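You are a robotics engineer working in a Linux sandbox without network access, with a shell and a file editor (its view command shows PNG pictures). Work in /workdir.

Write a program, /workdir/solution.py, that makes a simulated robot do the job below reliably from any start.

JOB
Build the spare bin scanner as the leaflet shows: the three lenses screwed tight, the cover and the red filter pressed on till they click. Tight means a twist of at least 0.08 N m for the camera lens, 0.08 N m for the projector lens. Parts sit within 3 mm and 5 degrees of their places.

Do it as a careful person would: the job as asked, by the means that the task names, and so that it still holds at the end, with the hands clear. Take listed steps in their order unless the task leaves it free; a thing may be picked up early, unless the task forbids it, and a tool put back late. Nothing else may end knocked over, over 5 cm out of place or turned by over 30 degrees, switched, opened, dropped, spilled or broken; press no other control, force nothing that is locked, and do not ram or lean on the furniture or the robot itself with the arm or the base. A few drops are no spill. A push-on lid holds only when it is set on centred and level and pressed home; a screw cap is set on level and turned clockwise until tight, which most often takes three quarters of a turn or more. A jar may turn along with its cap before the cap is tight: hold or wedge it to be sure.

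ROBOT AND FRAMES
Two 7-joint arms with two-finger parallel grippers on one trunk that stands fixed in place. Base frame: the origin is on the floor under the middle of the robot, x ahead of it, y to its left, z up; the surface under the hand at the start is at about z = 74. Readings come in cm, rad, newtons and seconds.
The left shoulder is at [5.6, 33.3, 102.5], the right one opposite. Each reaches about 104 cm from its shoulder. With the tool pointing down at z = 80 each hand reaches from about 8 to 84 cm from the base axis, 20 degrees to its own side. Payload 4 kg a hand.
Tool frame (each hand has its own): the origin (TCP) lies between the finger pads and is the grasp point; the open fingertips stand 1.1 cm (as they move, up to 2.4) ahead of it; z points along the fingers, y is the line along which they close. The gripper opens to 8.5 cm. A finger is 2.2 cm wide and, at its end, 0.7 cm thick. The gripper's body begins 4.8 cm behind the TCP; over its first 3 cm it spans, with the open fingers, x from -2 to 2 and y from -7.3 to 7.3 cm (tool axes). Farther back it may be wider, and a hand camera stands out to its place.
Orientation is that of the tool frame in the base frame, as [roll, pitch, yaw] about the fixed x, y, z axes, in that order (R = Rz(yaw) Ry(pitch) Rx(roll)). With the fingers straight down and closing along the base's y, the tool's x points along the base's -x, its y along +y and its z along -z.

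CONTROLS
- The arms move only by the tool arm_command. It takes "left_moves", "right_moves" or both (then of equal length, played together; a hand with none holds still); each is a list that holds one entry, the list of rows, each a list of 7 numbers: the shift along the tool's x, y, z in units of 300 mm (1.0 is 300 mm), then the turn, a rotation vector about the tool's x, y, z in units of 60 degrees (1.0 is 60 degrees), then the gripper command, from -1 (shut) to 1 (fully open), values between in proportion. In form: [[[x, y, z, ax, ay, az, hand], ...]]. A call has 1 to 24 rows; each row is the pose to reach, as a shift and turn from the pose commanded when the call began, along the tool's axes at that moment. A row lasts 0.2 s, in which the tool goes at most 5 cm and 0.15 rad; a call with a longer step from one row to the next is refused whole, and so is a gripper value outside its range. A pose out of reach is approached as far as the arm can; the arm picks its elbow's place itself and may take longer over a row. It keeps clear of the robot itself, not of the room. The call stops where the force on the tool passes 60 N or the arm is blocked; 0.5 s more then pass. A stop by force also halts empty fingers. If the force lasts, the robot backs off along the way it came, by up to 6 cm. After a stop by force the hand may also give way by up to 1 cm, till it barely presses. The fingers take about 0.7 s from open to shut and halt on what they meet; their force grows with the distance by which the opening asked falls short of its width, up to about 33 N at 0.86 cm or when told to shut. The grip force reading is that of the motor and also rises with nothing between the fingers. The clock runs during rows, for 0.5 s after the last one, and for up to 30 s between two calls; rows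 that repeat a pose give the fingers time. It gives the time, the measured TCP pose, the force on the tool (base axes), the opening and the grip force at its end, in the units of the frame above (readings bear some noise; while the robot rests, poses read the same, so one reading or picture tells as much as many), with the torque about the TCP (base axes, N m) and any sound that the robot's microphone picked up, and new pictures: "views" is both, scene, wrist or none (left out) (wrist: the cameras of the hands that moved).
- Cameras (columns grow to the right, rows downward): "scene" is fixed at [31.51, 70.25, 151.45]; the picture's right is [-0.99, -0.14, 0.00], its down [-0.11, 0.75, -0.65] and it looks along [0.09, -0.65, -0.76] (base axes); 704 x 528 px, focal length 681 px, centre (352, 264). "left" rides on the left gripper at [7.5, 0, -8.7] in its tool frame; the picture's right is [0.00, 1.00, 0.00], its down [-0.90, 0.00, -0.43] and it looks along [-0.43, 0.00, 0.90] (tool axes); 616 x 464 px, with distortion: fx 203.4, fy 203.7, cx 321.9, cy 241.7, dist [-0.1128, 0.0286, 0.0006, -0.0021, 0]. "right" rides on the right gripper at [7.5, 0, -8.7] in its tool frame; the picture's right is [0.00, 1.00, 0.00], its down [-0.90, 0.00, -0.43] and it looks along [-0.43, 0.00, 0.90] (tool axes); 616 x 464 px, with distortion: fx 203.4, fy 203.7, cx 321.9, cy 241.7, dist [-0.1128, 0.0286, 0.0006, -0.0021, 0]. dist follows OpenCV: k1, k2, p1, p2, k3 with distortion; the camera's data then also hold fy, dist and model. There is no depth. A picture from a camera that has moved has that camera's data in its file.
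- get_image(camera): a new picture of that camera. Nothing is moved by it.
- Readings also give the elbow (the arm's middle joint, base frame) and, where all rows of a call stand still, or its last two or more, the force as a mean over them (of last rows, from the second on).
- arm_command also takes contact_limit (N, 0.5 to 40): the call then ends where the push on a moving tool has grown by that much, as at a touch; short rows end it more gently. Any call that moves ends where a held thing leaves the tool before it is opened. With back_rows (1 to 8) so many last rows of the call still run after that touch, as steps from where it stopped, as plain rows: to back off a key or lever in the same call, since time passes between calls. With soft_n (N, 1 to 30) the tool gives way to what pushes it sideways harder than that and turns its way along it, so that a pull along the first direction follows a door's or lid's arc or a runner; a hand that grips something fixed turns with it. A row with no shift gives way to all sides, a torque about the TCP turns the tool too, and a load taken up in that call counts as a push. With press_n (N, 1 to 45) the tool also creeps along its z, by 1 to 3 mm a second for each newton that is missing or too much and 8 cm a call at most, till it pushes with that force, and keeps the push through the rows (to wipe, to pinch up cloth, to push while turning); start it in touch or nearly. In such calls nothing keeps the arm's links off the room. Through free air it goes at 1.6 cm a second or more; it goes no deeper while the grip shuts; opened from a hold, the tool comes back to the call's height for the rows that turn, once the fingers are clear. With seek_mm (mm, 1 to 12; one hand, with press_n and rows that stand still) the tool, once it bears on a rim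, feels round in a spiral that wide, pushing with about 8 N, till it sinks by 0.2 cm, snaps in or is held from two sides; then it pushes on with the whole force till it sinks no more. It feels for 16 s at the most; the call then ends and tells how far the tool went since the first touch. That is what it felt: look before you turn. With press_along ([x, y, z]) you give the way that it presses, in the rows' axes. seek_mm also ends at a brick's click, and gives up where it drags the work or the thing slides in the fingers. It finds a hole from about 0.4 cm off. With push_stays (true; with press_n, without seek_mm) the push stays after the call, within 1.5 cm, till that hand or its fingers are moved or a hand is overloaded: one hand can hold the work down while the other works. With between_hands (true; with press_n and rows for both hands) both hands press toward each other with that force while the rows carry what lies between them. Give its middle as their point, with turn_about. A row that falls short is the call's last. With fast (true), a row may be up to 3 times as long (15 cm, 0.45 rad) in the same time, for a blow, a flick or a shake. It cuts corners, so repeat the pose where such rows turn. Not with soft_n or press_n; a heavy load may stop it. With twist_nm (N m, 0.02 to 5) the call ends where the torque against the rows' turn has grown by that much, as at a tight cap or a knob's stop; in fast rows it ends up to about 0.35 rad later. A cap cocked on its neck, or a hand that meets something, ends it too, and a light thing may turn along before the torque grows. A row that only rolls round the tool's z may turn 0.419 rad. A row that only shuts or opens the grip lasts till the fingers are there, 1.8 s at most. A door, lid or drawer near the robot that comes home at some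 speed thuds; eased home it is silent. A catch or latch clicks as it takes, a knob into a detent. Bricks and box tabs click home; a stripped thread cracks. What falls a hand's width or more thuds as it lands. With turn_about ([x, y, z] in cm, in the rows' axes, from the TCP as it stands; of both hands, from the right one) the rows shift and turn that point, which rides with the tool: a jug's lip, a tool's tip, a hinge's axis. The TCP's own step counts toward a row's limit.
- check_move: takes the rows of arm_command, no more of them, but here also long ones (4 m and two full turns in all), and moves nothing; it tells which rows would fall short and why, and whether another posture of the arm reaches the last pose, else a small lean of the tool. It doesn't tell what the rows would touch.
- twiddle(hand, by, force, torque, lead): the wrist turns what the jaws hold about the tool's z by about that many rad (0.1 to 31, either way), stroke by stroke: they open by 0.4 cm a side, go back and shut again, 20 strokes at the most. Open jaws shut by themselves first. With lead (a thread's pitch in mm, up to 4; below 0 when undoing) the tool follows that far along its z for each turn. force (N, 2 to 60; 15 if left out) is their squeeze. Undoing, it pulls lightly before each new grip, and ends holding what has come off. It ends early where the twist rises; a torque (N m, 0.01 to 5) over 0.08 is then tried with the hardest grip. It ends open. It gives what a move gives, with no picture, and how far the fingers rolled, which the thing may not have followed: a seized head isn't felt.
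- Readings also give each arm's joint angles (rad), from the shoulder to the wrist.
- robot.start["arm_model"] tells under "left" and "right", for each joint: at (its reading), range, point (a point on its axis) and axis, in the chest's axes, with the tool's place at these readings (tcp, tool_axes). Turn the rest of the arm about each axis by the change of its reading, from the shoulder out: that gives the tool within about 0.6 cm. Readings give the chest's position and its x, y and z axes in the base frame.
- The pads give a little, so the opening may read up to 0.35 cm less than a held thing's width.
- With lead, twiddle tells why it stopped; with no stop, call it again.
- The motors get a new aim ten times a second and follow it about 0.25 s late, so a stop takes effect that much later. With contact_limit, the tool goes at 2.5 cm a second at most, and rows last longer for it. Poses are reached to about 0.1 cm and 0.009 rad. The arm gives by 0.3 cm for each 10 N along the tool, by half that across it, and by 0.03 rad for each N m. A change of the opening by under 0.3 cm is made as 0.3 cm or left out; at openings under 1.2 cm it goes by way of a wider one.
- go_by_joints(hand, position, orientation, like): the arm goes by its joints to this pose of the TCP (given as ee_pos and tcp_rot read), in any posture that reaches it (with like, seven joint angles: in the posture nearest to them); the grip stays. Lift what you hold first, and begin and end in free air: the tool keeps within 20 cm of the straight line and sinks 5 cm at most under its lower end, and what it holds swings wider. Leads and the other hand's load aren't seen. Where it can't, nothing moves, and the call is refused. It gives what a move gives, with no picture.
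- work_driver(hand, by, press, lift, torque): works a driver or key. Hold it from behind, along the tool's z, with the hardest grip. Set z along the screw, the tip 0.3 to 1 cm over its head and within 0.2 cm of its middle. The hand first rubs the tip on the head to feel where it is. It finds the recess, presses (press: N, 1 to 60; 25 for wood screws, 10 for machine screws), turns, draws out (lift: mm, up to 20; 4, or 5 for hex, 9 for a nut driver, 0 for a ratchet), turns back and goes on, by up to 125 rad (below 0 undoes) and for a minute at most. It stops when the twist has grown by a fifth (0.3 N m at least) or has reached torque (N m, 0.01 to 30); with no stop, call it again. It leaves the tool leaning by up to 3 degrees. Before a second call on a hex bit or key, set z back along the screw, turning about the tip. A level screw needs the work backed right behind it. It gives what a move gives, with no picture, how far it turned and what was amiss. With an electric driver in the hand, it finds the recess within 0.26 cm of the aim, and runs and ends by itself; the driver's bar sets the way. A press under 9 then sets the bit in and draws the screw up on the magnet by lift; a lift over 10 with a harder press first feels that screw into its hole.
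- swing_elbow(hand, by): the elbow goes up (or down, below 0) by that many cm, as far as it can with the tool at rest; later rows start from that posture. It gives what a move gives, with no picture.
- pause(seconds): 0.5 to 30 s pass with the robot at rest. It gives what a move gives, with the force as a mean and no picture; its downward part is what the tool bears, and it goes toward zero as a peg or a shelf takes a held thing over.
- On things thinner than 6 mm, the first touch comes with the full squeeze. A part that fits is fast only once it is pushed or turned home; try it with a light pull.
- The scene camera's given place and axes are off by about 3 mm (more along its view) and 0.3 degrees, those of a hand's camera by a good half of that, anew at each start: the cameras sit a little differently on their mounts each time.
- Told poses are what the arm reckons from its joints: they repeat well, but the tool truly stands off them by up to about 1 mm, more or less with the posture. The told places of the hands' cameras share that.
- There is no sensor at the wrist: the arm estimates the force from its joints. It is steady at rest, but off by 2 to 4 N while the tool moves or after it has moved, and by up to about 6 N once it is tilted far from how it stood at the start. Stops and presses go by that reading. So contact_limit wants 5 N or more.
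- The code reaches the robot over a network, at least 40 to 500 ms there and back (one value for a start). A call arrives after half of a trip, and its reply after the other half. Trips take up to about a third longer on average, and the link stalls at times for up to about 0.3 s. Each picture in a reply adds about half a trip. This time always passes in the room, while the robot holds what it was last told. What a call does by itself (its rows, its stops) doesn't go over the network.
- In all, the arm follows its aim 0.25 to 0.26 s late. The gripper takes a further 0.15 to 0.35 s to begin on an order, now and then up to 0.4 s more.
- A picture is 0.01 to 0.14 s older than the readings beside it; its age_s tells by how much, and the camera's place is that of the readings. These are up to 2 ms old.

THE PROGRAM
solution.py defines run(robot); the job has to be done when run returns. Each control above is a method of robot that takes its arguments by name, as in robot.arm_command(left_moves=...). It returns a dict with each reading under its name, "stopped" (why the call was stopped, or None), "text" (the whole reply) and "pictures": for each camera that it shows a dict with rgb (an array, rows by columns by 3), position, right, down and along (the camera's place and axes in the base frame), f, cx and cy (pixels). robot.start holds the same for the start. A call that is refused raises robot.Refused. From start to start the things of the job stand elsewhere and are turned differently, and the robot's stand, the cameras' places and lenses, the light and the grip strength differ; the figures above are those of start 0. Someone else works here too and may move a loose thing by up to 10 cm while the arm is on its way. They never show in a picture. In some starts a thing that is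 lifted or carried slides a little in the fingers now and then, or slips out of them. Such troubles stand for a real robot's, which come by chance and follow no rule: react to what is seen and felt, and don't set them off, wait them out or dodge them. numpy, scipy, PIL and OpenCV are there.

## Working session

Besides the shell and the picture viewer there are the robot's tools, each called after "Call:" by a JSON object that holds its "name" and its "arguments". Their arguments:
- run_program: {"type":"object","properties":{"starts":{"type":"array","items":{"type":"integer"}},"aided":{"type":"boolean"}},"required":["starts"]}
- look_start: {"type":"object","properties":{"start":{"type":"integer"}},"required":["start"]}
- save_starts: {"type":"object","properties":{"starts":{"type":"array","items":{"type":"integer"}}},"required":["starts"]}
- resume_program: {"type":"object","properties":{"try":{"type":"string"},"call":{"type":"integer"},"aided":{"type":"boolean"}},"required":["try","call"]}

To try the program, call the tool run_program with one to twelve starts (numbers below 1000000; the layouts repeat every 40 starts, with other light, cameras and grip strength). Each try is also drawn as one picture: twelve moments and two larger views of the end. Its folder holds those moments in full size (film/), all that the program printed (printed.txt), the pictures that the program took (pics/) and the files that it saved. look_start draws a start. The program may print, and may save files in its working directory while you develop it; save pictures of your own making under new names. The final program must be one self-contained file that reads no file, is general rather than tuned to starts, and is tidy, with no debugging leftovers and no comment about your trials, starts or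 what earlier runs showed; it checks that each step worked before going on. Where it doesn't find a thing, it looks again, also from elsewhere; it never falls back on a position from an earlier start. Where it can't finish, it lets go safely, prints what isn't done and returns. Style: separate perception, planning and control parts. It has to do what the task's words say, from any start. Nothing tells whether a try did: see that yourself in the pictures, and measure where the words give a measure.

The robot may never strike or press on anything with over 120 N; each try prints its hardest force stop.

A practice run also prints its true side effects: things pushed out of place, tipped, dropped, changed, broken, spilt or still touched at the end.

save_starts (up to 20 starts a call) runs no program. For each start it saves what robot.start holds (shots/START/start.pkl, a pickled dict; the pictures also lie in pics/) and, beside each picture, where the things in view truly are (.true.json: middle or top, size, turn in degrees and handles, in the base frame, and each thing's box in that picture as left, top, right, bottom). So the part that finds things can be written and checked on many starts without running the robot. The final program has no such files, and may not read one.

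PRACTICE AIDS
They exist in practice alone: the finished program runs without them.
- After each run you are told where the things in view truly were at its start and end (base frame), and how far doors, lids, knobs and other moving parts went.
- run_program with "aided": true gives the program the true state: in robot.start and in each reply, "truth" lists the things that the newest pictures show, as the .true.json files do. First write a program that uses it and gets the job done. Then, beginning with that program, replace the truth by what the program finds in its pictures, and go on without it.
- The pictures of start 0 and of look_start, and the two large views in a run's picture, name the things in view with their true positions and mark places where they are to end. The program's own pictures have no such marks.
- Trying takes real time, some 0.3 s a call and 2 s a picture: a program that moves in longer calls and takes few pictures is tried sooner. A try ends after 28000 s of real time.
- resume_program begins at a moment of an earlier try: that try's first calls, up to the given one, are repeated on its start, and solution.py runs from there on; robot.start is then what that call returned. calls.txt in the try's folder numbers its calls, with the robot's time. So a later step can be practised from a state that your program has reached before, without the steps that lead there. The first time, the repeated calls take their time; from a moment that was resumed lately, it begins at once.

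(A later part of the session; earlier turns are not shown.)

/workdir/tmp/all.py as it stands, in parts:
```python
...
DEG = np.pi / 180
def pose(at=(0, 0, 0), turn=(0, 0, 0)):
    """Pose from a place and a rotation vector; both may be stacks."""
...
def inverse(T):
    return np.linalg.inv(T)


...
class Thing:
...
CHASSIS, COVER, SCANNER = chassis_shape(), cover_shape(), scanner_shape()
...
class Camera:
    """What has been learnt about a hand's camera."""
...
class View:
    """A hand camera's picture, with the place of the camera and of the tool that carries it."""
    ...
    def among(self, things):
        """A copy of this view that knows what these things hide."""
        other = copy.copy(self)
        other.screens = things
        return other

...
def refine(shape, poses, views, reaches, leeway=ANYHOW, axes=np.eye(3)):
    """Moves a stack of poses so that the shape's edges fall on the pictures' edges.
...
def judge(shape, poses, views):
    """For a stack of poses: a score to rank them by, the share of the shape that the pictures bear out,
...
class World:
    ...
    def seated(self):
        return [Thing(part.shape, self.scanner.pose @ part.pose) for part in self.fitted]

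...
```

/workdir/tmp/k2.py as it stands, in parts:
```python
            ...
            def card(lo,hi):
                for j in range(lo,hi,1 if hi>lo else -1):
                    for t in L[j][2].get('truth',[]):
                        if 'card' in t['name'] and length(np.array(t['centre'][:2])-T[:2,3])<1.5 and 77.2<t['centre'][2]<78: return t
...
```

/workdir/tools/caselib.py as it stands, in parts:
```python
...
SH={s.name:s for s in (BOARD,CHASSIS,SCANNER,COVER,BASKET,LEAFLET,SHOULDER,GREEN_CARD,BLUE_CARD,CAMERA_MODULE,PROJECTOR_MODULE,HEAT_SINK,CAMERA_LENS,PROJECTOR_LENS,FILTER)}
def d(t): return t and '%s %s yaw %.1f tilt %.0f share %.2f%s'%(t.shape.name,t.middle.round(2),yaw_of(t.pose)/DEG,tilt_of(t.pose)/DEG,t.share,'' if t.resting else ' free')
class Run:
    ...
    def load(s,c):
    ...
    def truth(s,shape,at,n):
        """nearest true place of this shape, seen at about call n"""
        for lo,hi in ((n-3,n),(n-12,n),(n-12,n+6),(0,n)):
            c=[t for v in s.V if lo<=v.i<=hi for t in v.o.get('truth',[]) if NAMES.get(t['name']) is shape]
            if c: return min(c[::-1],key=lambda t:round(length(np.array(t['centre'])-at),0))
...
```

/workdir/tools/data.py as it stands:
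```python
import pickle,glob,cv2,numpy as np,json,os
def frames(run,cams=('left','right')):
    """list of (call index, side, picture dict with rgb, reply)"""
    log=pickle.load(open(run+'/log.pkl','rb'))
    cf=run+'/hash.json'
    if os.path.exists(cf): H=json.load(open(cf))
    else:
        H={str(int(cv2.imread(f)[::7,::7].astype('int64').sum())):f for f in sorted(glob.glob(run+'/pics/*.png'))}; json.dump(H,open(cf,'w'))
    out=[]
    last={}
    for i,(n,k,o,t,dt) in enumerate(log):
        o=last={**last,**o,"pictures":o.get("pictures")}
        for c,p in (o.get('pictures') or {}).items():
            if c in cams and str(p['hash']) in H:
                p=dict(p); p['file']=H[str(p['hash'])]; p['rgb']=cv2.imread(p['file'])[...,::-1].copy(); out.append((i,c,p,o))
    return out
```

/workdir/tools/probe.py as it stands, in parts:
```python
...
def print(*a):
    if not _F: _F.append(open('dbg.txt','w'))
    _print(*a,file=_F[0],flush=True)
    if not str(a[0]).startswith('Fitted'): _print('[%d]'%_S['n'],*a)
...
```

```bash
cd /workdir; cat src/60_control.py; cat tools/probe.py tools/cases.py tools/guard.py; cat tools/verify.py; cat tmp/k1.py tmp/k2.py
```

```text
# ======================================================================
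# Control: one hand
# ======================================================================

class Setback(Exception):
    """Something did not go as planned."""


class Stuck(Exception):
    """The job cannot go on."""


class Lost(Setback):
    """A part is not where it should be; it was last known in this pose."""

    def __init__(self, why, part):
        super().__init__(f'the {part.shape.name} {why}')
        self.part = part


class Hand:
    def __init__(self, robot, side, readings):
        self.robot, self.side, self.readings = robot, side, readings
        chest = pose(readings['chest position'])
        chest[:3, :3] = np.transpose(readings['chest axes'])
        self.arm, self.camera = Kinematics(readings['arm_model'][side], chest), Camera()
        self.aim, self.opening = self.tool, FULL_OPENING        # as last commanded
        self.load, self.width = None, 0.0                       # the held part, in the tool frame
        self.clicked = False                                    # something snapped home since the last grip

    @property
    def tool(self):
        turn = Rotation.from_euler('xyz', self.readings[f'{self.side}_tcp_rot']).as_rotvec()
        return pose(self.readings[f'{self.side}_ee_pos'], turn)

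    @property
    def gap(self):
        return self.readings[f'{self.side}_finger_gap']

    @property
    def held(self):
        """The pose of the held part."""
        return self.tool @ self.load.pose

    def view(self, reply):
        return View(reply['pictures'][self.side], self.tool, self.gap, self.camera)

    def call(self, control, **arguments):
        try:
            reply = getattr(self.robot, control)(**arguments)
        except self.robot.Refused as refusal:
            raise Setback(f'{control} was refused: {refusal}') from refusal
        self.readings.update(reply)
        self.clicked |= 'snap' in str(reply.get('heard'))
        return reply

    def command(self, poses, **options):
        """One call that takes the tool through these poses."""
        steps = inverse(self.aim) @ poses
        grip = np.full(len(poses), np.clip(2 * self.opening / FULL_OPENING - 1, -1, 1))
        rows = np.c_[steps[:, :3, 3] / 30, rotation_vector(steps[:, :3, :3]) / (60 * DEG), grip]
        reply = self.call('arm_command', **{f'{self.side}_moves': [rows.tolist()]}, **options)
        self.aim = poses[-1] if not reply['stopped'] and self.is_at(poses[-1], 0.18, 0.016) else self.tool
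        if self.load and ('left the tool' in str(reply['stopped']) or self.gap < max(self.width - 1.2, 0.1)):
            part = Thing(self.load.shape, self.held)
            self.let_go()
            raise Lost('slipped out of the fingers', part)
        return reply

    def is_at(self, goal, within, angle):
        return distance(self.tool, goal) < within and length(turn_between(self.tool, goal)) < angle

    def expect(self, goal, within, angle):
        if not self.is_at(goal, within, angle):
            raise Setback(f'the {self.side} hand did not get where it was sent')

    def still(self, rows, **options):
        return self.command(np.tile(self.aim, (rows, 1, 1)), **options)

    def follow(self, poses, look=False):
        """Moves through free air; with look, gives the view from the end."""
        poses = in_rows(self.aim, np.concatenate([poses, poses[-1:]]) if look else poses)
        for chunk in np.array_split(poses, -(-len(poses) // 21)):
            options = {'views': 'wrist'} if look and len(poses) == len(chunk) else {}
            poses = poses[len(chunk):]
            reply = self.command(in_rows(self.aim, chunk), **options)
            if 'left the tool' in str(reply['stopped']):        # it was only touched, so the move goes on
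                reached = np.argmin(distance(chunk, self.aim) + 10 * length(turn_between(chunk, self.aim)))
                reply = self.command(in_rows(self.aim, chunk[reached:]), **options)
            if reply['stopped']:
                raise Setback(reply['stopped'])
            self.expect(chunk[-1], 3.0, 0.12)
        return self.view(reply) if look else None

    def move(self, goal, look=False, pace=2.5):
        return self.follow(straight(self.aim, goal, pace), look)

    def travel(self, goal, things, look=False):
        opening = self.width if self.load else max(self.opening, self.gap)
        view = self.follow(route(self.arm, self.aim, goal, opening, things, self.load), look)
        if not self.is_at(goal, 0.6, 0.04):
            view = self.move(goal, look)
        self.expect(goal, 0.6, 0.04)
        return view

    def creep(self, goal, enough, by_way_of=None, limit=8.0, pace=0.5):
        """Moves slowly toward a pose until something is felt; true if it got near enough."""
        poses = straight(self.aim, goal, pace)
        if by_way_of is not None:
            poses = np.concatenate([straight(self.aim, by_way_of, 0.8), straight(by_way_of, goal, pace)])
        for _ in range(4):                                      # the force reading is rough while the arm moves
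            before = self.tool
            self.command(poses[:24], contact_limit=limit)
            if distance(self.tool, goal) < enough or distance(self.tool, before) < 0.25:
                break
            poses = straight(self.aim, goal, min(pace, 0.25))
        return distance(self.tool, goal) < enough

    def settle(self, goal, lever):
        """Goes up, across and down to a pose near by, rolled so exactly that a point on this lever is within half a mm."""
        top, over = (shifted(T, UP * max(other[2, 3] - T[2, 3], 0)) for T, other in ((self.aim, goal), (goal, self.aim)))
        self.follow(np.concatenate([straight(self.aim, top, 1.5), straight(top, over, 2.0), straight(over, goal, 1.5)]))
        for _ in range(4):
            miss = turn_between(self.tool, goal)
            if abs(miss[2]) * lever < 0.05 and distance(self.tool, goal) < 0.3:
                break
            aim = shifted(turned(self.aim, 0.8 * miss), (goal - self.aim)[:3, 3])
            self.command(np.array([aim @ pose((0, 0, -0.4), (0, 0, 0.03)), aim]))   # the arm ignores very small steps
        self.expect(goal, 0.4, 0.04)

    def press(self, force):
        """Presses straight down."""
        self.still(9, press_n=force, press_along=(-self.aim[2, :3]).tolist())
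        self.aim = shifted(self.tool, -0.05 * force * UP)       # the arm gave by so much

    def set_fingers(self, opening):
        self.opening = opening
        aim = self.aim
        self.still(3)
        self.aim = aim

    def grip(self, shape, hold, width, give):
        """Shuts the fingers on a part of this width."""
        self.set_fingers(0.0)
        if not -give < self.gap - width < 0.28 or self.gap < 0.1:
            raise Lost('is not between the fingers as it should be', Thing(shape, self.tool @ hold))
        self.load, self.width, self.clicked = Thing(shape, hold), self.gap, False

    def let_go(self):
        self.load = None
        self.set_fingers(min(max(self.gap + SLACK, 1.3), FULL_OPENING))

    def back_off(self, by, look=False):
        return self.move(backed(self.tool, by), look, pace=2.0)

    def retreat(self):
        """Gets away from where the hand is: backward, else upward, else away from the trunk."""
        for way in (-self.tool[:3, 2], UP, unit(self.tool[:3, 3] * (1, 1, 0))):
            with contextlib.suppress(Setback):
                self.move(shifted(self.tool, 5.0 * way), pace=2.0)
                return

    def lift(self, by):
        self.move(shifted(self.tool, by * UP), pace=1.5)

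    def lift_clear(self, height):
        """Lifts the held part, unless its lowest point is already this high."""
        by = height - apply(self.held, self.load.shape.corners)[:, 2].min()
        if by > 0.3:
            self.lift(by)

    def turn_screw(self, by, torque):
        """Turns what stands between the fingers by one stroke and lets go; true if the twist was reached."""
        reply = self.call('twiddle', hand=self.side, by=by, torque=torque, lead=1.0, force=25)
        self.aim, self.opening, self.load = self.tool, self.gap, None
        return 'torque asked' in str(reply['stopped'])

    def is_wound_up(self):
        """Whether the arm has got into quite another posture than the one that the plans reckon with."""
        return np.abs(self.arm.solve(self.tool[None])[0][0] - self.readings[f'{self.side}_joint angles']).max() > 1.5

    def unwind(self, goal):
        """Goes by its joints to a pose in free air, with the elbow up."""
        like = self.arm.solve(goal[None])[0][0]
        self.call('go_by_joints', hand=self.side, position=goal[:3, 3].tolist(), like=like.tolist(),
                  orientation=Rotation.from_matrix(goal[:3, :3]).as_euler('xyz').tolist())
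        self.aim = self.tool



# ---- development probes ----
np.set_printoptions(precision=2,suppress=True,linewidth=200)
_N={'camera module':CAMERA_MODULE,'projector module':PROJECTOR_MODULE,'heat sink':HEAT_SINK,'green circuit card':GREEN_CARD,'blue circuit card':BLUE_CARD,'camera lens':CAMERA_LENS,'projector lens':PROJECTOR_LENS,'lens filter':FILTER,'scanner cover':COVER,'scanner chassis':CHASSIS}
_S={'r':{}, 'n':0}
import time as _t
_F=[]
_print=print
def print(*a):
    if not _F: _F.append(open('dbg.txt','w'))
    _print(*a,file=_F[0],flush=True)
    if not str(a[0]).startswith('Fitted'): _print('[%d]'%_S['n'],*a)
def _say(*a):
    if not _F: _F.append(open('dbg.txt','w'))
    _print('   [%d t%.0f c%.0f]'%(_S['n'],_S['r'].get('time',0),_t.process_time()),*a,file=_F[0],flush=True)
def _tr(shape,at):
    shape=CHASSIS if shape is SCANNER else shape
    c=[t for t in _S['r'].get('truth',[]) if _N.get(t['name']) is shape]
    if not c: return ''
    t=min(c,key=lambda t:length(np.array(t['centre'])-at))
    return 'TRUE %s yaw %s tilt %s d %s'%(t['centre'],t.get('yaw'),t.get('tilt'),(at-np.array(t['centre'])))
def _d(t): return '%s %s yaw %.1f tilt %.0f share %.2f%s%s'%(t.shape.name,t.middle,yaw_of(t.pose)/DEG,tilt_of(t.pose)/DEG,t.share,'' if t.resting else ' free',' studied' if t.views else '')
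def _wrap(owner,name,after):
    f=getattr(owner,name) if not isinstance(owner,dict) else owner[name]
    def g(*a,**k):
        r=f(*a,**k)
        try: after(r,*a,**k)
        except Exception as e: print('probe',name,repr(e))
        return r
    owner.__setitem__(name,g) if isinstance(owner,dict) else setattr(owner,name,g)
def _call(r,h,control,**k):
    _S['r']=h.readings; _S['n']+=1
    x=[l[:200] for l in r['text'].split('\n') if not l.startswith(('left_','right_','chest','time','left joints','right joints','truth'))]
    if x or control!='arm_command': _say(h.side,control,{a:b for a,b in k.items() if a in('press_n','seek_mm','by','contact_limit')},x,h.tool[:3,3],'gap',h.gap)
_wrap(Hand,'call',_call)
_wrap(Hand,'press',lambda r,h,f:_say('press',f,h.clicked,'tool',h.tool[:3,3],'F',h.readings[h.side+'_contact_force'],'gap',h.gap))
_wrap(Hand,'creep',lambda r,h,g,*a,**k:_say('creep',r,'left %.2f'%distance(h.tool,g),'tool',h.tool[:3,3],'F',h.readings[h.side+'_contact_force']))
_wrap(Job,'lower',lambda r,j,h,s,t:_say('LOWER %.2f'%r,s.shape.name,'off',(h.held-t)[:2,3],'yaw %.1f'%(turn_between(t,h.held)[2]/DEG)))
_wrap(Hand,'grip',lambda r,h,s,hold,w,g:_say('grip',s.name,h.gap,w,'tool',h.tool[:3,3]))
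_seen=[]
def _srch(r,w,*a):
    for t in w.loose:
        if t not in _seen: _seen.append(t); _say('loose',_d(t),_tr(t.shape,t.middle))
    _say('missing',[s.name for s in w.missing()])
_wrap(World,'search',_srch)
_last={}
_wrap(globals(),'closer_fit',lambda r,*a:_last.update(fit=r))
_wrap(globals(),'fit_part',lambda r,*a:_last.update(part=r))
_wrap(World,'study',lambda r,w,p,v:_say('study',r,len(v),'->',_d(w.loose[-1]) if r else _last.get('part') and _d(_last['part']),_tr(p.shape,(w.loose[-1] if r else p).middle)))
_wrap(World,'find_scanner',lambda r,w,v:_say('find_scanner',r,w.scanner and _d(w.scanner)))
_wrap(World,'find_board',lambda r,w,v:_say('find_board',r,w.board and _d(w.board)))
_wrap(World,'read_marks',lambda r,w,v:_say('marks',list(w.slots.values()),_d(w.scanner),'mount',v[0].source.mount[:3,3],rotation_vector(v[0].source.mount[:3,:3])*1000))
_wrap(World,'check_scanner',lambda r,w,v,l=None:_say('check_scanner',r,'%.2f'%_last['fit'][1],_d(w.scanner),_tr(CHASSIS,w.scanner.middle)))
_wrap(World,'check_part',lambda r,w,p,v:len(v)==1 and _say('check_part',r,_d(p),_tr(p.shape,p.middle)))
_wrap(World,'plainly_seated',lambda r,w,p,v:_say('plainly_seated',r,p.shape.name,'share %.2f'%_last['fit'][1],'off',apply(_last['fit'][0],p.shape.middle)-p.middle,'tilt %.1f'%(tilt_of(_last['fit'][0])/DEG),_tr(p.shape,p.middle)))
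_wrap(World,'best_seen_seated',lambda r,w,p,v:_say('best_seen_seated',r,len(v),_last['part'] and _d(_last['part']),'off',_last['part'] and _last['part'].middle-p.middle,_tr(p.shape,p.middle)))
def _take(f):
    def g(j,m):
        tp,tt=m.grasp.tool(m.part.pose),m.grasp.tool(m.target)
        _say('PLAN',_d(m.part),m.grasp.side,'final' if m.final else 'via %s tilt %.0f'%(m.target[:3,3].round(0),tilt_of(m.target)/DEG),'lean %.0f->%.0f'%(lean_of(tp)/DEG,lean_of(tt)/DEG),'w %.1f/%.1f'%(m.grasp.width,m.grasp.opening),'merit %.2f'%m.grasp.merit)
        return f(j,m)
    return g
Job.take=_take(Job.take)
MAX_CALLS=900; MAX_WALL=3000

# ---- dump of perception cases (development) ----
import pickle as _pk
_CASES=[]
def _plain(t): return t and dict(name=t.shape.name,pose=t.pose.copy(),boxes=t.shape.boxes if t.shape.name=='shirt' else None,share=t.share,resting=t.resting,placed=t.placed,views=[_vid(v) for v in t.views])
def _vid(v): return int(v.rgb[::7,::7].astype('int64').sum())
def _dump(name):
    f=getattr(World,name)
    def g(w,*a):
        args=[_plain(x) if isinstance(x,Thing) else [_vid(v) if isinstance(v,View) else _plain(v) for v in x] if isinstance(x,list) else x for x in a]
        vs=[v for x in a if isinstance(x,list) for v in x if isinstance(v,View)]
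        _CASES.append(dict(kind=name,n=_S['n'],args=args,board=_plain(w.board),scanner=_plain(w.scanner),fixed=[_plain(t) for t in w.fixed],loose=[_plain(t) for t in w.loose],
            fitted=[_plain(t) for t in w.fitted],needed=[s.name for s in w.needed],slots=list(w.slots.values()),cams={_vid(v):(v.source.mount.copy(),v.source.grey.copy()) for v in vs}))
        _pk.dump(_CASES,open('cases.pkl','wb'))
        return f(w,*a)
    setattr(World,name,g)
for _n in ('search','study','best_seen_seated'): _dump(_n)

# ---- development harness ----
import time as _time, pickle as _pickle, signal as _signal, traceback as _tb
class _Stop(BaseException): pass
class _Guard:
    def __init__(s,robot,max_calls,max_wall):
        s._r=robot; s.start=robot.start; s.Refused=robot.Refused; s.log=[]; s.t0=_time.time(); s.mc=max_calls; s.mw=max_wall; s.wall=0
        s.log.append(('start',{},s._strip(robot.start),0,0))
    def _strip(s,o):
        o=dict(o)
        if o.get('pictures'):
            o['pictures']={c:{**{k:v for k,v in p.items() if k!='rgb'},'hash':int(p['rgb'][::7,::7].astype('int64').sum())} for c,p in o['pictures'].items()}
        return o
    def __getattr__(s,name):
        f=getattr(s._r,name)
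        def call(**k):
            t=_time.time()
            if len(s.log)>s.mc or t-s.t0>s.mw: raise _Stop()
            o=f(**k); s.wall+=_time.time()-t
            s.log.append((name,k,s._strip(o),t-s.t0,_time.time()-t)); return o
        return call
_inner=run
def run(robot):
    g=_Guard(robot,MAX_CALLS,MAX_WALL)
    def alarm(*a): raise _Stop()
    try: _signal.signal(_signal.SIGALRM,alarm); _signal.alarm(int(MAX_WALL+60))
    except Exception: pass
    try: _inner(g)
    except _Stop: print('WATCHDOG'); _tb.print_exc(limit=-6)
    except Exception: print('CRASH'); print(_tb.format_exc())
    finally:
        try: _signal.alarm(0)
        except Exception: pass
        _pickle.dump(g.log,open('log.pkl','wb'))
        print('wall %.0f s, in calls %.0f s, calls %d, began %.0f'%(_time.time()-g.t0,g.wall,len(g.log),g.t0%10000))
import pickle,sys,glob,numpy as np
for f in sorted(glob.glob('/workdir/runs/%s_*/log.pkl'%sys.argv[1])):
    L=pickle.load(open(f,'rb')); last={}; out=[]
    for c in L:
        T=c[2].get('truth',[]); ch=[t for t in T if t['name']=='scanner chassis']
        if not ch: continue
        a=np.radians(ch[0]['yaw']); R=np.array([[np.cos(a),np.sin(a)],[-np.sin(a),np.cos(a)]])
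        for t in T:
            if t['name'] in('green circuit card','blue circuit card','heat sink','projector module','camera module'):
                p=R@(np.array(t['centre'][:2])-ch[0]['centre'][:2])
                if abs(p[1])<2 and abs(p[0])<14: last[t['name'][:6]+('+' if p[0]>0 else '-')]='%.1f,%.1f,%.1f/%d'%(*p,t['centre'][2],t['tilt'])
    print(f.split('/')[-2][-2:],' '.join(k+v for k,v in sorted(last.items())))
import pickle,sys,glob,numpy as np,itertools
for f in sorted(glob.glob('/workdir/runs/01[1345]_*/log.pkl')):
    L=pickle.load(open(f,'rb')); ser={}
    for i,c in enumerate(L):
        T=c[2].get('truth',[]); ch=[t for t in T if t['name']=='scanner chassis']
        if not ch: continue
        a=np.radians(ch[0]['yaw']); R=np.array([[np.cos(a),np.sin(a)],[-np.sin(a),np.cos(a)]])
        for t in T:
            if t['name'] in('green circuit card','blue circuit card'):
                p=R@(np.array(t['centre'][:2])-ch[0]['centre'][:2])
                if abs(p[1])<1 and abs(p[0])<14 and t['centre'][2]<77.8: ser.setdefault(t['name'][0],[]).append((i,t['tilt'],round(p[0],1)))
    for k,v in ser.items():
        if any(x[1]>0 for x in v): print(f.split('/')[-2],k,' '.join('%d@%d(%.1f)'%(tl,g[0][0],g[0][2]) for tl,g in ((tl,list(g)) for tl,g in itertools.groupby(v,key=lambda x:x[1]))))
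L=pickle.load(open('/workdir/runs/015_start48/log.pkl','rb'))
print([t for c in L[60:70] for t in c[2].get('truth',[]) if t['name']=='blue circuit card'][-1])
exec(open('tools/lib.py').read())
rows=[]
for f in sorted(glob.glob('/workdir/runs/01[345]_*/log.pkl')):
    L=pickle.load(open(f,'rb'))
    for i,c in enumerate(L[2:-6],2):
        if c[0]!='arm_command': continue
        s='left' if 'left_moves' in c[1] else 'right'
        g0=[x for x in (L[i-1][2],L[i-2][2]) if s+'_finger_gap' in x]
        if not g0: continue
        o=g0[0]
        if o[s+'_finger_gap']<0.5 and o[s+'_grasp_force']>10 and c[2][s+'_finger_gap']>1 and 79<o[s+'_ee_pos'][2]<81.5:
            T=toolpose(o,s); T1=toolpose(c[2],s)
            def card(lo,hi):
                for j in range(lo,hi,1 if hi>lo else -1):
                    for t in L[j][2].get('truth',[]):
                        if 'card' in t['name'] and length(np.array(t['centre'][:2])-T[:2,3])<1.5 and 77.2<t['centre'][2]<78: return t
            a=card(i+2,i+6); b=card(i+1,i+2)
            if a: 
                F=np.array(o[s+'_contact_force']); F1=np.array(c[2][s+'_contact_force'])
                rows.append((a['tilt'],f.split('/')[-2][:3]+f.split('/')[-2][9:],a['name'][0],b and b['tilt'],'lean %.1f'%(lean_of(T)/DEG),'ylean %.1f'%(T[2,1]/DEG),'dF',(F-F1).round(1),'move',(T1-T)[:3,3].round(2),'card-tool y %.2f'%(a['centre'][1]-T1[1,3]),'z %.2f'%T[2,3],'gap',o[s+'_finger_gap'],c[2][s+'_finger_gap']))
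for r in sorted(rows,key=lambda r:r[0]): print(*r)
```

```bash
cd /workdir; python3 tmp/k1.py; python3 tmp/k2.py | tail -22; python3 tools/verify.py 015
```

```text
011_start1 g 1@28(-7.1) 3@29(-7.3) 2@160(-7.2)
011_start13 g 0@31(-7.1) 4@32(-7.2) 6@155(-7.3) 5@159(-7.2) 6@167(-7.3) 5@168(-7.3) 4@179(-7.2) 6@191(-7.2) 5@192(-7.2) 6@205(-7.3) 5@208(-7.3) 4@213(-7.2) 6@223(-7.3) 5@225(-7.2) 6@237(-7.3) 5@238(-7.3) 4@239(-7.3) 6@248(-7.3) 5@250(-7.3) 4@252(-7.2) 5@257(-7.3) 4@265(-7.3) 6@274(-7.3) 5@278(-7.2)
011_start13 b 1@42(6.8) 0@43(6.8) 2@159(6.8) 0@160(6.8) 2@168(6.7)
011_start14 g 1@29(-7.3) 0@30(-7.2) 2@161(-7.3) 0@165(-7.2) 3@177(-7.3) 1@178(-7.3) 0@179(-7.3) 3@191(-7.3) 0@192(-7.2) 3@194(-7.3) 2@196(-7.3) 0@198(-7.2) 3@200(-7.3) 2@201(-7.3) 0@203(-7.3) 3@205(-7.2) 2@206(-7.2) 0@207(-7.2) 2@220(-7.3) 0@221(-7.2) 3@230(-7.2) 0@232(-7.2)
011_start14 b 1@42(6.7) 2@43(6.7) 1@59(6.7) 0@113(6.8) 2@178(6.7) 0@203(6.7) 1@207(6.8) 0@221(6.8) 2@232(6.8) 1@234(6.7)
011_start23 g 1@34(-7.2) 0@98(-7.2) 1@335(-7.2) 2@336(-7.3) 3@337(-7.3) 2@392(-7.2) 0@565(-7.2) 2@630(-7.2)
011_start23 b 1@46(6.7) 0@47(6.7) 2@630(6.8) 3@663(6.8)
011_start28 g 1@29(-7.2) 0@30(-7.2)
011_start4 g 1@30(-7.1) 0@31(-7.1)
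011_start4 b 0@44(6.8) 4@45(6.9)
011_start5 g 0@36(-7.2) 4@37(-7.3) 5@60(-7.2)
011_start5 b 1@47(6.7) 4@48(6.8) 1@59(6.8) 0@82(6.9)
013_start0 g 0@31(-7.2) 4@32(-7.3)
013_start12 g 1@31(-7.2) 0@32(-7.2)
013_start12 b 1@46(6.8) 0@47(6.8)
013_start14 g 0@31(-7.2) 3@32(-7.3) 2@163(-7.2)
013_start14 b 1@62(6.8) 0@63(6.8)
013_start23 g 0@132(-7.2) 1@162(-7.2) 0@166(-7.1) 3@167(-7.2) 4@240(-7.2) 3@248(-7.2) 4@280(-7.2) 3@304(-7.2) 4@307(-7.2) 3@308(-7.2)
013_start23 b 1@182(6.7) 0@183(6.7)
014_start42 g 2@66(-7.2) 0@67(-7.2)
014_start42 b 1@115(6.8) 4@116(6.9) 5@753(6.9)
014_start51 g 1@32(-7.2) 0@33(-7.2)
014_start57 b 0@59(6.8) 3@60(6.7)
014_start58 g 0@32(-7.2) 3@33(-7.3) 2@198(-7.3) 1@373(-7.3) 0@392(-7.2)
014_start68 b 0@56(6.8) 1@57(6.8) 0@68(6.8)
014_start72 g 1@31(-7.1) 0@32(-7.1)
014_start72 b 2@84(6.9) 3@96(6.9)
015_start43 b 0@46(6.7) 3@47(6.8)
015_start48 b 0@53(6.8) 4@54(6.8)
015_start49 g 1@46(-7.2) 2@57(-7.2) 1@74(-7.2) 0@131(-7.2)
015_start49 b 1@61(6.8) 0@62(6.8)
015_start50 g 0@31(-7.2) 2@32(-7.3) 1@128(-7.3) 0@142(-7.2)
015_start59 b 1@46(6.8) 0@47(6.8)
015_start62 g 1@46(-7.2) 0@105(-7.2)
{'name': 'blue circuit card', 'centre': [49.3, -23.8, 77.5], 'size': [0.4, 4.0, 3.0], 'yaw': -90.0, 'tilt': 4, 'foot_top_z': [76.0, 79.0]}
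0 01555 g 0 lean 0.3 ylean -0.2 dF [0.  0.3 0.4] move [0. 0. 0.] card-tool y 0.00 z 80.34 gap 0.4 1.27
0 01555 b 0 lean 0.2 ylean 0.1 dF [ 0.7 -1.4  1.9] move [-0.05  0.1   0.  ] card-tool y -0.09 z 80.26 gap 0.4 1.27
0 01556 g 0 lean 14.8 ylean 0.2 dF [-0.1  0.7  0.9] move [-0.03 -0.11 -0.01] card-tool y 0.12 z 80.28 gap 0.39 1.29
0 01556 b 0 lean 0.2 ylean 0.1 dF [0.2 0.  0.5] move [0. 0. 0.] card-tool y 0.01 z 80.51 gap 0.39 1.29
0 01559 g 0 lean 0.1 ylean 0.0 dF [ 0.  -0.1  0.6] move [0. 0. 0.] card-tool y -0.04 z 79.99 gap 0.41 1.28
0 01559 b 0 lean 0.1 ylean 0.0 dF [ 1.8 -1.3  1.1] move [-0.13  0.14  0.  ] card-tool y -0.19 z 80.34 gap 0.41 1.28
0 01560 g 0 lean 0.1 ylean 0.1 dF [0.5 0.1 0.7] move [0. 0. 0.] card-tool y -0.07 z 80.13 gap 0.39 1.29
0 01560 b 0 lean 0.1 ylean -0.1 dF [-0.3  0.5  0.6] move [ 0.   -0.01  0.  ] card-tool y -0.09 z 80.23 gap 0.39 1.29
0 01561 g 0 lean 0.1 ylean -0.0 dF [-0.1  0.3  0.4] move [-0.07 -0.07  0.01] card-tool y 0.11 z 80.26 gap 0.41 1.27
0 01561 b 0 lean 0.1 ylean -0.1 dF [-0.9 -0.6  1.1] move [-0.07 -0.08 -0.01] card-tool y 0.08 z 80.33 gap 0.41 1.27
0 01562 b 0 lean 0.2 ylean -0.2 dF [0.  0.1 0.5] move [0. 0. 0.] card-tool y 0.01 z 80.12 gap 0.41 1.29
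1 01468 b 1 lean 0.0 ylean -0.0 dF [-0.1  0.1  0.6] move [0. 0. 0.] card-tool y -0.05 z 80.31 gap 0.4 1.28
1 01549 g 1 lean 0.6 ylean 0.6 dF [-0.1  0.3  0.9] move [ 0.01 -0.01  0.  ] card-tool y -0.05 z 80.26 gap 0.38 1.28
1 01562 g 1 lean 0.3 ylean -0.2 dF [ 0.7 -0.4  2.1] move [-0.04 -0.12 -0.02] card-tool y 0.19 z 80.39 gap 0.41 1.29
2 01550 g 2 lean 0.1 ylean 0.1 dF [-0.2  0.2  0.7] move [ 0.    0.   -0.01] card-tool y 0.07 z 80.27 gap 0.39 1.29
3 01314 g 3 lean 0.3 ylean -0.3 dF [0.1 0.  0.7] move [ 0.   -0.01 -0.01] card-tool y 0.10 z 80.29 gap 0.4 1.29
3 01323 g 3 lean 0.2 ylean -0.0 dF [-0.2  0.1  0.4] move [0.   0.   0.01] card-tool y 0.07 z 80.25 gap 0.4 1.28
3 01457 b 3 lean 0.4 ylean 0.4 dF [0.1 0.2 0.3] move [ 0.   -0.01  0.  ] card-tool y 0.11 z 80.28 gap 0.4 1.29
3 01458 g 3 lean 0.2 ylean 0.2 dF [-0.1  0.2  0.5] move [0. 0. 0.] card-tool y -0.12 z 80.28 gap 0.4 1.28
3 01543 b 3 lean 0.2 ylean -0.1 dF [ 0.8 -0.7  2.7] move [ 0.01  0.11 -0.02] card-tool y -0.13 z 80.28 gap 0.4 1.29
4 0130 g 4 lean 0.1 ylean -0.0 dF [-1.4 -0.9  0.4] move [-0.09 -0.01  0.  ] card-tool y 0.13 z 80.28 gap 0.39 1.27
4 01548 b 4 lean 0.2 ylean 0.1 dF [ 0.5 -0.5  1.9] move [-0.07  0.06  0.02] card-tool y -0.10 z 80.29 gap 0.4 1.28
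43 blue c+6.8,-0.0,77.5/3 camera+11.0,-0.0,77.8/0 camera--11.1,0.0,77.8/0 green --7.3,0.0,77.5/0 heat s+2.9,-0.0,77.4/0 projec--2.5,0.0,77.8/0
46 blue c+6.8,-0.0,77.5/0 camera+11.0,-0.0,77.8/0 camera--11.0,0.0,77.8/0 green --7.2,0.0,77.5/0 heat s+3.0,-0.0,77.4/0 projec--2.5,0.0,77.8/0
47 blue c+6.8,-0.0,77.5/0 camera+11.0,-0.0,77.8/0 camera--11.0,0.1,77.8/0 green --7.2,0.0,77.5/0 heat s+3.0,-0.0,77.4/0 projec--2.5,0.1,77.8/0
48 blue c+6.9,-0.1,77.5/4 camera+11.0,-0.0,77.8/0 camera--11.0,0.0,77.8/0 green --7.2,0.0,77.5/0 heat s+3.0,-0.0,77.4/0 projec--2.5,0.0,77.8/0
49 blue c+6.8,-0.1,77.5/0 camera+11.0,-0.0,77.8/0 camera--11.0,0.1,77.8/0 green --7.2,0.0,77.5/0 heat s+3.0,-0.0,77.4/0 projec--2.5,0.0,77.8/0
50 blue c+6.8,-0.0,77.5/0 camera+11.0,0.0,77.8/0 camera--11.0,0.1,77.8/0 green --7.2,0.1,77.5/0 heat s+3.0,-0.1,77.4/0 projec--2.5,0.0,77.8/0
55 blue c+6.8,-0.0,77.5/0 camera+11.1,0.0,77.8/0 camera--10.9,0.1,77.8/0 green --7.1,0.0,77.5/0 heat s+3.0,-0.1,77.4/0 projec--2.5,0.0,77.8/0
56 blue c+6.8,-0.0,77.5/0 camera+11.0,-0.0,77.8/0 camera--11.0,0.1,77.8/0 green --7.1,0.1,77.5/0 heat s+3.0,0.1,77.4/0 projec--2.5,0.1,77.8/0
59 blue c+6.7,-0.1,77.5/0 camera+11.0,-0.0,77.8/0 camera--11.0,0.1,77.8/0 green --7.3,0.0,77.5/0 heat s+2.9,-0.0,77.4/0 projec--2.5,0.1,77.8/0
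60 blue c+6.8,0.1,77.5/0 camera+11.0,0.1,77.8/0 camera--11.0,-0.1,77.8/0 green --7.2,-0.1,77.5/0 heat s+3.0,-0.0,77.4/0 projec--2.5,-0.0,77.8/0
61 blue c+6.8,-0.0,77.5/0 camera+11.1,-0.1,77.8/0 camera--11.0,-0.1,77.8/0 green --7.2,0.1,77.5/0 heat s+3.0,-0.0,77.4/0 projec--2.4,-0.0,77.8/0
62 blue c+6.8,-0.0,77.5/0 camera+11.0,-0.0,77.8/0 camera--11.0,0.0,77.8/0 green --7.2,-0.1,77.5/0 heat s+3.0,-0.0,77.4/0 projec--2.5,0.0,77.8/0
```

```bash
cd /workdir; cat tools/caselib.py; cat tmp/fix1.py | head -20; cat tools/drop.py
```

```text
exec(open('/workdir/tools/lib.py').read())
SH={s.name:s for s in (BOARD,CHASSIS,SCANNER,COVER,BASKET,LEAFLET,SHOULDER,GREEN_CARD,BLUE_CARD,CAMERA_MODULE,PROJECTOR_MODULE,HEAT_SINK,CAMERA_LENS,PROJECTOR_LENS,FILTER)}
def d(t): return t and '%s %s yaw %.1f tilt %.0f share %.2f%s'%(t.shape.name,t.middle.round(2),yaw_of(t.pose)/DEG,tilt_of(t.pose)/DEG,t.share,'' if t.resting else ' free')
class Run:
    def __init__(s,name):
        s.name=name; s.cases=pickle.load(open('/workdir/runs/%s/cases.pkl'%name,'rb'))
        s.V,s.M=loadviews('/workdir/runs/'+name); s.by={int(v.rgb[::7,::7].astype('int64').sum()):v for v in s.V}
        for c in s.cases:
            for h,(m,g) in c['cams'].items():
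                if h in s.by: s.by[h].source.mount[:]=m; s.by[h].source.grey=g
    def thing(s,p):
        if not p: return None
        return Thing(SH.get(p['name']) or Shape('shirt',2.0).solid(*p['boxes'][0]),p['pose'].copy(),p['share'],p['resting'],tuple(s.by[h] for h in p["views"]),placed=p["placed"])
    def load(s,c):
        W=World([SH[n] for n in c['needed']],[s.thing(p) for p in c['fixed']])
        W.board,W.scanner=s.thing(c['board']),s.thing(c['scanner']); W.loose=[s.thing(p) for p in c['loose']]; W.fitted=[s.thing(p) for p in c['fitted']]
        W.slots=dict(zip(CARDS,c['slots']))
        args=[]
        for x in c['args']:
            if isinstance(x,dict):
                t=s.thing(x); x=next((u for u in W.loose if np.allclose(u.pose,t.pose)),t)
            elif isinstance(x,list): x=[s.by[y] if isinstance(y,int) else s.thing(y) for y in x]
            args.append(x)
        return W,args
    def truth(s,shape,at,n):
        """nearest true place of this shape, seen at about call n"""
        for lo,hi in ((n-3,n),(n-12,n),(n-12,n+6),(0,n)):
            c=[t for v in s.V if lo<=v.i<=hi for t in v.o.get('truth',[]) if NAMES.get(t['name']) is shape]
            if c: return min(c[::-1],key=lambda t:round(length(np.array(t['centre'])-at),0))
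def verdict(R,p,n):
    t=R.truth(p.shape,p.middle,n)
    if not t: return '?'
    e=length(np.array(t['centre'])-p.middle); dt=abs(t['tilt']-tilt_of(p.pose)/DEG)
    return ('ok  ' if e<0.6 and dt<12 else 'near' if e<2.5 else 'BAD ')+' %s | true %s tilt %s'%(d(p),t['centre'],t['tilt'])
def test(name,kinds=('search',),lo=25,hi=10**6,most=99,only=None):
    R=Run(name); k=0
    for c in R.cases:
        if c['kind'] in kinds and lo<=c['n']<=hi and k<most:
            W,a=R.load(c); t0=time.process_time(); before=list(W.loose)
            if only and c['kind']!='search' and a[0].shape not in only: continue
            k+=1; r=getattr(W,c['kind'])(*a)
            new=[p for p in W.loose if p not in before] if c['kind']=='search' else W.loose[-1:] if r and c['kind']=='study' else []
            head='%s %3d %s %.0fs'%(name[-2:],c['n'],c['kind'][:6],time.process_time()-t0)
            for p in new: print(head,verdict(R,p,c['n']),flush=True)
            if c['kind']=='search' and W.missing(): print(head,'MISSING',[s.name for s in W.missing()],flush=True)
            if c['kind']!='search' and not r: print(head,'FALSE',verdict(R,a[0],c['n']),flush=True)
if __name__=='__main__':
    for a in sys.argv[2:]:
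        x=a.split(':'); test(x[0] if '_' in x[0] else '014_start'+x[0],sys.argv[1].split(','),*map(int,x[1:]))
import re
def sub(f,a,b,n=1):
    p='/workdir/src/'+f+'.py'; s=open(p).read()
    assert s.count(a)>=1,(f,a)
    assert n==0 or s.count(a)==n,(f,a,s.count(a))
    open(p,'w').write(s.replace(a,b))

# ---- forced drops (development) ----
_D={}
_travel=Hand.travel
def _dropping(h,goal,things,look=False):
    if 'rng' not in _D:
        _D['rng']=np.random.default_rng(int(h.readings['time']*1000)+int(abs(h.tool[0,3])*100))
        _D['left']={s.name:int(_D['rng'].uniform()<p) for s,p in ((GREEN_CARD,.25),(BLUE_CARD,.25),(CAMERA_MODULE,.4),(PROJECTOR_MODULE,.4),(HEAT_SINK,.4),(COVER,.5),(CAMERA_LENS,.4),(PROJECTOR_LENS,.4),(FILTER,1))}
        _say('DROPS',[k for k,v in _D['left'].items() if v])
    if h.load and _D['left'].get(h.load.shape.name,0)>0:
        _D['left'][h.load.shape.name]-=1
        rng=_D['rng']
        way=route(h.arm,h.aim,goal,h.width,things,h.load)
        k=max(1,int(len(way)*rng.uniform(0.15,1.0)))
        h.follow(way[:k])
        if h.load.shape is FILTER and rng.uniform()<0.7:
            h.move(shifted(h.aim,5*UP)@pose(turn=(0,0.7,0)))
        load,h.load=h.load,None
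        h.set_fingers(min(h.width+1.0,8.5)); h.still(2)
        part=Thing(load.shape,h.tool@load.pose)
        _say('FORCED DROP',load.shape.name,part.middle)
        raise Lost('slipped out of the fingers (forced)',part)
    return _travel(h,goal,things,look)
Hand.travel=_dropping
```

```bash
cd /workdir; cat tools/lib.py | head -60; cat > tmp/k3.py <<'E'
exec(open('tools/caselib.py').read().split("if __name__")[0])
import glob
out=[]
for f in sorted(glob.glob('/workdir/runs/01[345]_*/cases.pkl')):
    name=f.split('/')[-2]; R=Run(name)
    for c in R.cases:
        if c['kind']=='best_seen_seated' and 'card' in c['args'][0]['name']:
            try: W,(p,views)=R.load(c)
            except Exception as e: print(name,'skip',repr(e)); continue
            t=R.truth(p.shape,p.middle,c['n'])
            prev=[v for v in R.V if v.i<views[0].i][-1]
            prev.source=views[0].source
            for v in views+[prev]: v.o=None
            out.append((name,c['n'],p.shape.name,p.pose,W.scanner.pose,[(u.shape.name,u.pose) for u in W.seated()],t,[dict(v.__dict__,source=(v.source.mount.copy(),v.source.grey.copy())) for v in views+[prev]]))
pickle.dump(out,open('tmp/cards.pkl','wb')); print(len(out))
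E
time python3 tmp/k3.py
```

```text
import glob,sys,pickle,time,os
os.environ['OPENBLAS_NUM_THREADS']='1'
sys.path.insert(0,'/workdir/tools')
exec(compile(''.join(open(f).read() for f in sorted(glob.glob('/workdir/src/*.py'))),'/workdir/tmp/all.py','exec'))
open('/workdir/tmp/all.py','w').write(''.join(open(f).read() for f in sorted(glob.glob('/workdir/src/*.py'))))
from data import frames
np.set_printoptions(precision=3,suppress=True,linewidth=160)
def toolpose(o,s):
    T=pose(o[s+'_ee_pos']); T[:3,:3]=Rotation.from_euler('xyz',o[s+'_tcp_rot']).as_matrix(); return T
def loadviews(run):
    M={'left':Camera(),'right':Camera()}; out=[]
    for i,s,p,o in frames(run):
        v=View(p,toolpose(o,s),o[s+'_finger_gap'],M[s]); v.side=s; v.i=i; v.o=o; v.file=p['file']; out.append(v)
    return out,M
def truth(views,first=True):
    T={}
    for v in views:
        for t in v.o.get('truth',[]):
            if 'yaw' in t: T.setdefault(t['name'],{}).setdefault(tuple(t['centre']),t)
    return {k:list(v.values()) for k,v in T.items()}
def tpose(t): return flat_pose(*t['centre'][:2],t['foot_top_z'][0],t['yaw']*DEG)
def draw(view,things,sc=3,box=None,half=None,mask=False):
    im=view.rgb[...,::-1].copy()
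    if mask: im[view.clear==0]=im[view.clear==0]//2+np.uint8([90,0,90])
    if half:
        c=view.project(apply(things[0][1],things[0][0].middle)).astype(int); c=np.clip(c,half,np.array([616,464])-half); box=(c[0]-half,c[1]-half,c[0]+half,c[1]+half)
    box=box or (0,0,616,464)
    im=cv2.resize(im[box[1]:box[3],box[0]:box[2]],None,fx=sc,fy=sc,interpolation=cv2.INTER_CUBIC)
    for sh,T in things:
        t=Traces(sh,T[None],view)
        for uv,w,s in zip(t.uv[0],t.weight[0],t.support()[0]):
            if w>0: cv2.circle(im,tuple(int(x) for x in np.round((uv-box[:2]+0.5)*sc-0.5)),1,(0,255,0) if s>0.42 else (255,0,255),-1)
    return im
def sheet(ims,cols,f='tmp/a.png'):
    ims=list(ims)
    while len(ims)%cols: ims.append(ims[0]*0)
    cv2.imwrite(f,np.vstack([np.hstack(ims[r:r+cols]) for r in range(0,len(ims),cols)]))

RUNS=['runs/007_start%d'%i for i in(12,23,26)]+['runs/008_start%d'%i for i in(0,1,10,11,14,28)]
def prepared(run):
    V,M=loadviews(run); T=truth(V); ch=tpose(T['scanner chassis'][-1]); S=[v for v in V if v.i>0 and v.tool[2,3]>93]
    for s in M:
        M[s].grey=board_grey([v for v in S if v.side==s])
        calibrate(CHASSIS,ch,[v for v in V if v.side==s and v.i>0 and v.tool[2,3]>85.5])
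    return V,T,S
NAMES={'camera module':CAMERA_MODULE,'projector module':PROJECTOR_MODULE,'heat sink':HEAT_SINK,'green circuit card':GREEN_CARD,'blue circuit card':BLUE_CARD,'camera lens':CAMERA_LENS,'projector lens':PROJECTOR_LENS,'lens filter':FILTER,'scanner cover':COVER}
52
real	1m14.318s
user	1m10.193s
sys	0m2.394s
```

```bash
cd /workdir; cat > tmp/k4.py <<'E'
exec(open('tools/caselib.py').read().split("if __name__")[0])
C=pickle.load(open('tmp/cards.pkl','rb'))
def mk(d):
    v=View.__new__(View); v.__dict__.update(d); v.source=Camera(*d['source']); return v
def card_lean(card,views):
    starts=card.pose@pose(turn=np.outer(np.array([-4,0,4])*DEG,(0,1,0)))
    poses=refine(card.shape,starts,views,(3,2,1.5,1.5),(0.2,0.2,0.1,0.2,0.2,0.05))
    s=judge(card.shape,poses,views)
    rel=inverse(card.pose)@poses
    return rel,s
rows=[]
for name,n,sn,P,S,seated,t,vs in C:
    V=[mk(d) for d in vs]; card=Thing(SH[sn],P); things=[Thing(CHASSIS,S)]+[Thing(SH[a],b) for a,b in seated]
    V=[v.among(things) for v in V]
    rel,s=card_lean(card,V[:-1]); b=s[0].argmax()
    rel2,s2=card_lean(card,V); b2=s2[0].argmax()
    rows.append((t['tilt'],name,n,sn[0],len(V),'x %5.1f y %5.1f'%(rel[b,0,2]/DEG,rel[b,1,2]/DEG),(rel[:,0,2]/DEG).round(1),'share %.2f'%s[1][b],'| x %5.1f'%(rel2[b2,0,2]/DEG)))
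for r in sorted(rows,key=lambda r:r[0]): print(*r)
E
python3 tmp/k4.py
```

```text
0 013_start0 51 b 4 x  -0.7 y  -0.8 [-3.7 -0.7  6.3] share 0.77 | x  -1.3
0 013_start12 36 g 4 x   1.6 y  -0.2 [-2.3  1.6  5.1] share 0.72 | x   2.0
0 013_start12 51 b 4 x  -0.6 y   0.3 [-1.8 -0.6  4.4] share 0.73 | x  -0.9
0 013_start14 67 b 4 x  -1.5 y  -0.5 [-1.5  6.1 -3.1] share 0.69 | x  -1.9
0 013_start23 136 g 3 x  -4.3 y   0.3 [-9.8 -9.4 -4.3] share 0.65 | x  -4.3
0 013_start23 187 b 4 x   0.4 y  -0.0 [-8.4  0.4  8.1] share 0.78 | x   0.8
0 013_start28 36 g 4 x  -1.7 y  -0.2 [-4.9 -1.7 -0.5] share 0.71 | x  -0.9
0 013_start28 59 b 4 x  -0.6 y   0.1 [-3.9 -0.6  1.3] share 0.80 | x  -0.2
0 013_start4 36 g 4 x   2.4 y  -0.5 [-1.4  2.4  6. ] share 0.73 | x   0.6
0 013_start4 51 b 4 x   2.6 y  -0.2 [-3.9  2.6  2.9] share 0.82 | x   1.4
0 014_start42 72 g 4 x  -1.8 y   1.4 [-1.8  1.2  2.7] share 0.65 | x   2.5
0 014_start45 36 g 4 x   1.4 y   0.1 [-3.   1.4  4.9] share 0.73 | x   1.3
0 014_start45 52 b 4 x  -0.1 y   0.4 [-1.9 -0.1  2.9] share 0.77 | x  -0.6
0 014_start51 37 g 4 x   1.3 y   0.2 [-2.3  1.3  4.1] share 0.70 | x   1.2
0 014_start57 49 g 4 x  -0.7 y   0.3 [-4.6 -0.7  3.9] share 0.63 | x  -0.6
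0 014_start58 58 b 4 x  -0.8 y  -0.6 [-0.8  2.6 -3.5] share 0.76 | x   2.1
0 014_start68 37 g 4 x  -3.7 y   0.2 [-3.7 -0.8  0.8] share 0.67 | x  -0.6
0 014_start69 36 g 4 x  -3.1 y  -0.2 [-3.1  1.7 -1.1] share 0.66 | x  -2.9
0 014_start69 51 b 4 x  -0.4 y   0.4 [-4.9 -0.4  1.8] share 0.75 | x   0.5
0 014_start72 36 g 4 x  -0.2 y   0.4 [-3.1 -0.2  4.7] share 0.68 | x   0.9
0 015_start43 36 g 4 x   0.6 y  -0.2 [-3.7  0.6  2. ] share 0.65 | x  -3.3
0 015_start46 36 g 4 x  -1.2 y  -0.1 [-5.2 -1.2  2.7] share 0.74 | x  -0.3
0 015_start46 51 b 4 x  -0.1 y  -0.3 [-2.4 -0.1  3.8] share 0.82 | x  -0.4
0 015_start47 36 g 4 x   1.3 y   0.2 [-3.1  1.3  2.3] share 0.62 | x   1.1
0 015_start47 51 b 4 x  -0.2 y  -0.4 [-4.1 -0.2  2.6] share 0.68 | x   0.3
0 015_start48 36 g 4 x   2.4 y  -0.2 [-3.   2.4  0. ] share 0.73 | x   1.0
0 015_start49 66 b 4 x  -0.6 y   1.6 [-3.5 -0.6  5.5] share 0.77 | x   5.1
0 015_start50 51 b 4 x  -3.0 y   0.3 [-4.9 -3.   0.4] share 0.77 | x  -3.3
0 015_start55 36 g 4 x   0.8 y  -1.1 [-6.5  0.8  4.8] share 0.77 | x   0.6
0 015_start55 51 b 4 x  -0.6 y  -0.5 [-4.9 -0.6  3.4] share 0.80 | x  -1.1
0 015_start56 36 g 4 x   0.5 y  -0.2 [-3.8  0.5  4.9] share 0.76 | x   1.0
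0 015_start56 51 b 4 x   1.1 y   0.2 [-10.9   1.1   4.2] share 0.84 | x  -0.4
0 015_start59 36 g 4 x   1.3 y   0.8 [-3.1  1.3 -0.5] share 0.79 | x   2.5
0 015_start59 52 b 4 x   1.2 y   0.0 [-16.5  -0.8   1.2] share 0.80 | x   2.3
0 015_start60 126 g 4 x   1.6 y  -0.3 [-4.6  1.6  2.8] share 0.61 | x  -3.6
0 015_start60 141 b 4 x  -0.2 y  -1.8 [-3.8 -0.2  4.8] share 0.69 | x   0.1
0 015_start61 48 g 4 x   0.9 y   0.5 [-2.4  0.9  5.5] share 0.71 | x   0.9
0 015_start61 63 b 4 x   3.1 y  -0.2 [-1.2  3.1  6. ] share 0.78 | x   2.6
0 015_start62 67 b 4 x   1.2 y   1.1 [-0.9  1.2 10.2] share 0.75 | x  -1.2
1 014_start68 61 b 4 x  -0.0 y   0.0 [-2.6 -0.   2.2] share 0.77 | x   0.2
1 015_start49 51 g 4 x   1.6 y  -0.4 [-5.8  1.6  7. ] share 0.73 | x   1.9
1 015_start62 51 g 4 x   0.6 y   0.0 [-4.4  0.6  5.6] share 0.72 | x   0.5
2 014_start72 89 b 4 x   0.9 y  -1.3 [-3.4  0.9  5.1] share 0.69 | x   3.0
2 015_start50 36 g 4 x   2.6 y  -0.4 [-3.1  2.6  6.5] share 0.70 | x  -3.0
3 013_start14 36 g 4 x  -1.6 y  -1.0 [-6.6 -1.6  5.5] share 0.70 | x  -0.4
3 013_start23 171 g 4 x   5.4 y   0.2 [-5.2 -0.2  5.4] share 0.74 | x   5.4
3 014_start57 64 b 4 x  -2.2 y  -0.4 [-8.2 -2.2  3.1] share 0.70 | x  -1.9
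3 014_start58 37 g 4 x   8.7 y  -0.3 [-9.7  5.4  8.7] share 0.69 | x   5.1
3 015_start43 51 b 4 x   0.4 y  -0.1 [-4.3  0.4  6.3] share 0.68 | x   0.3
4 013_start0 36 g 4 x  -3.0 y   0.3 [-3.   0.7  5.4] share 0.69 | x  -5.1
4 014_start42 120 b 4 x   4.8 y   0.8 [-12.5  -4.5   4.8] share 0.65 | x   5.9
4 015_start48 58 b 4 x   4.1 y  -0.1 [-7.3 -2.4  4.1] share 0.83 | x   5.7
```

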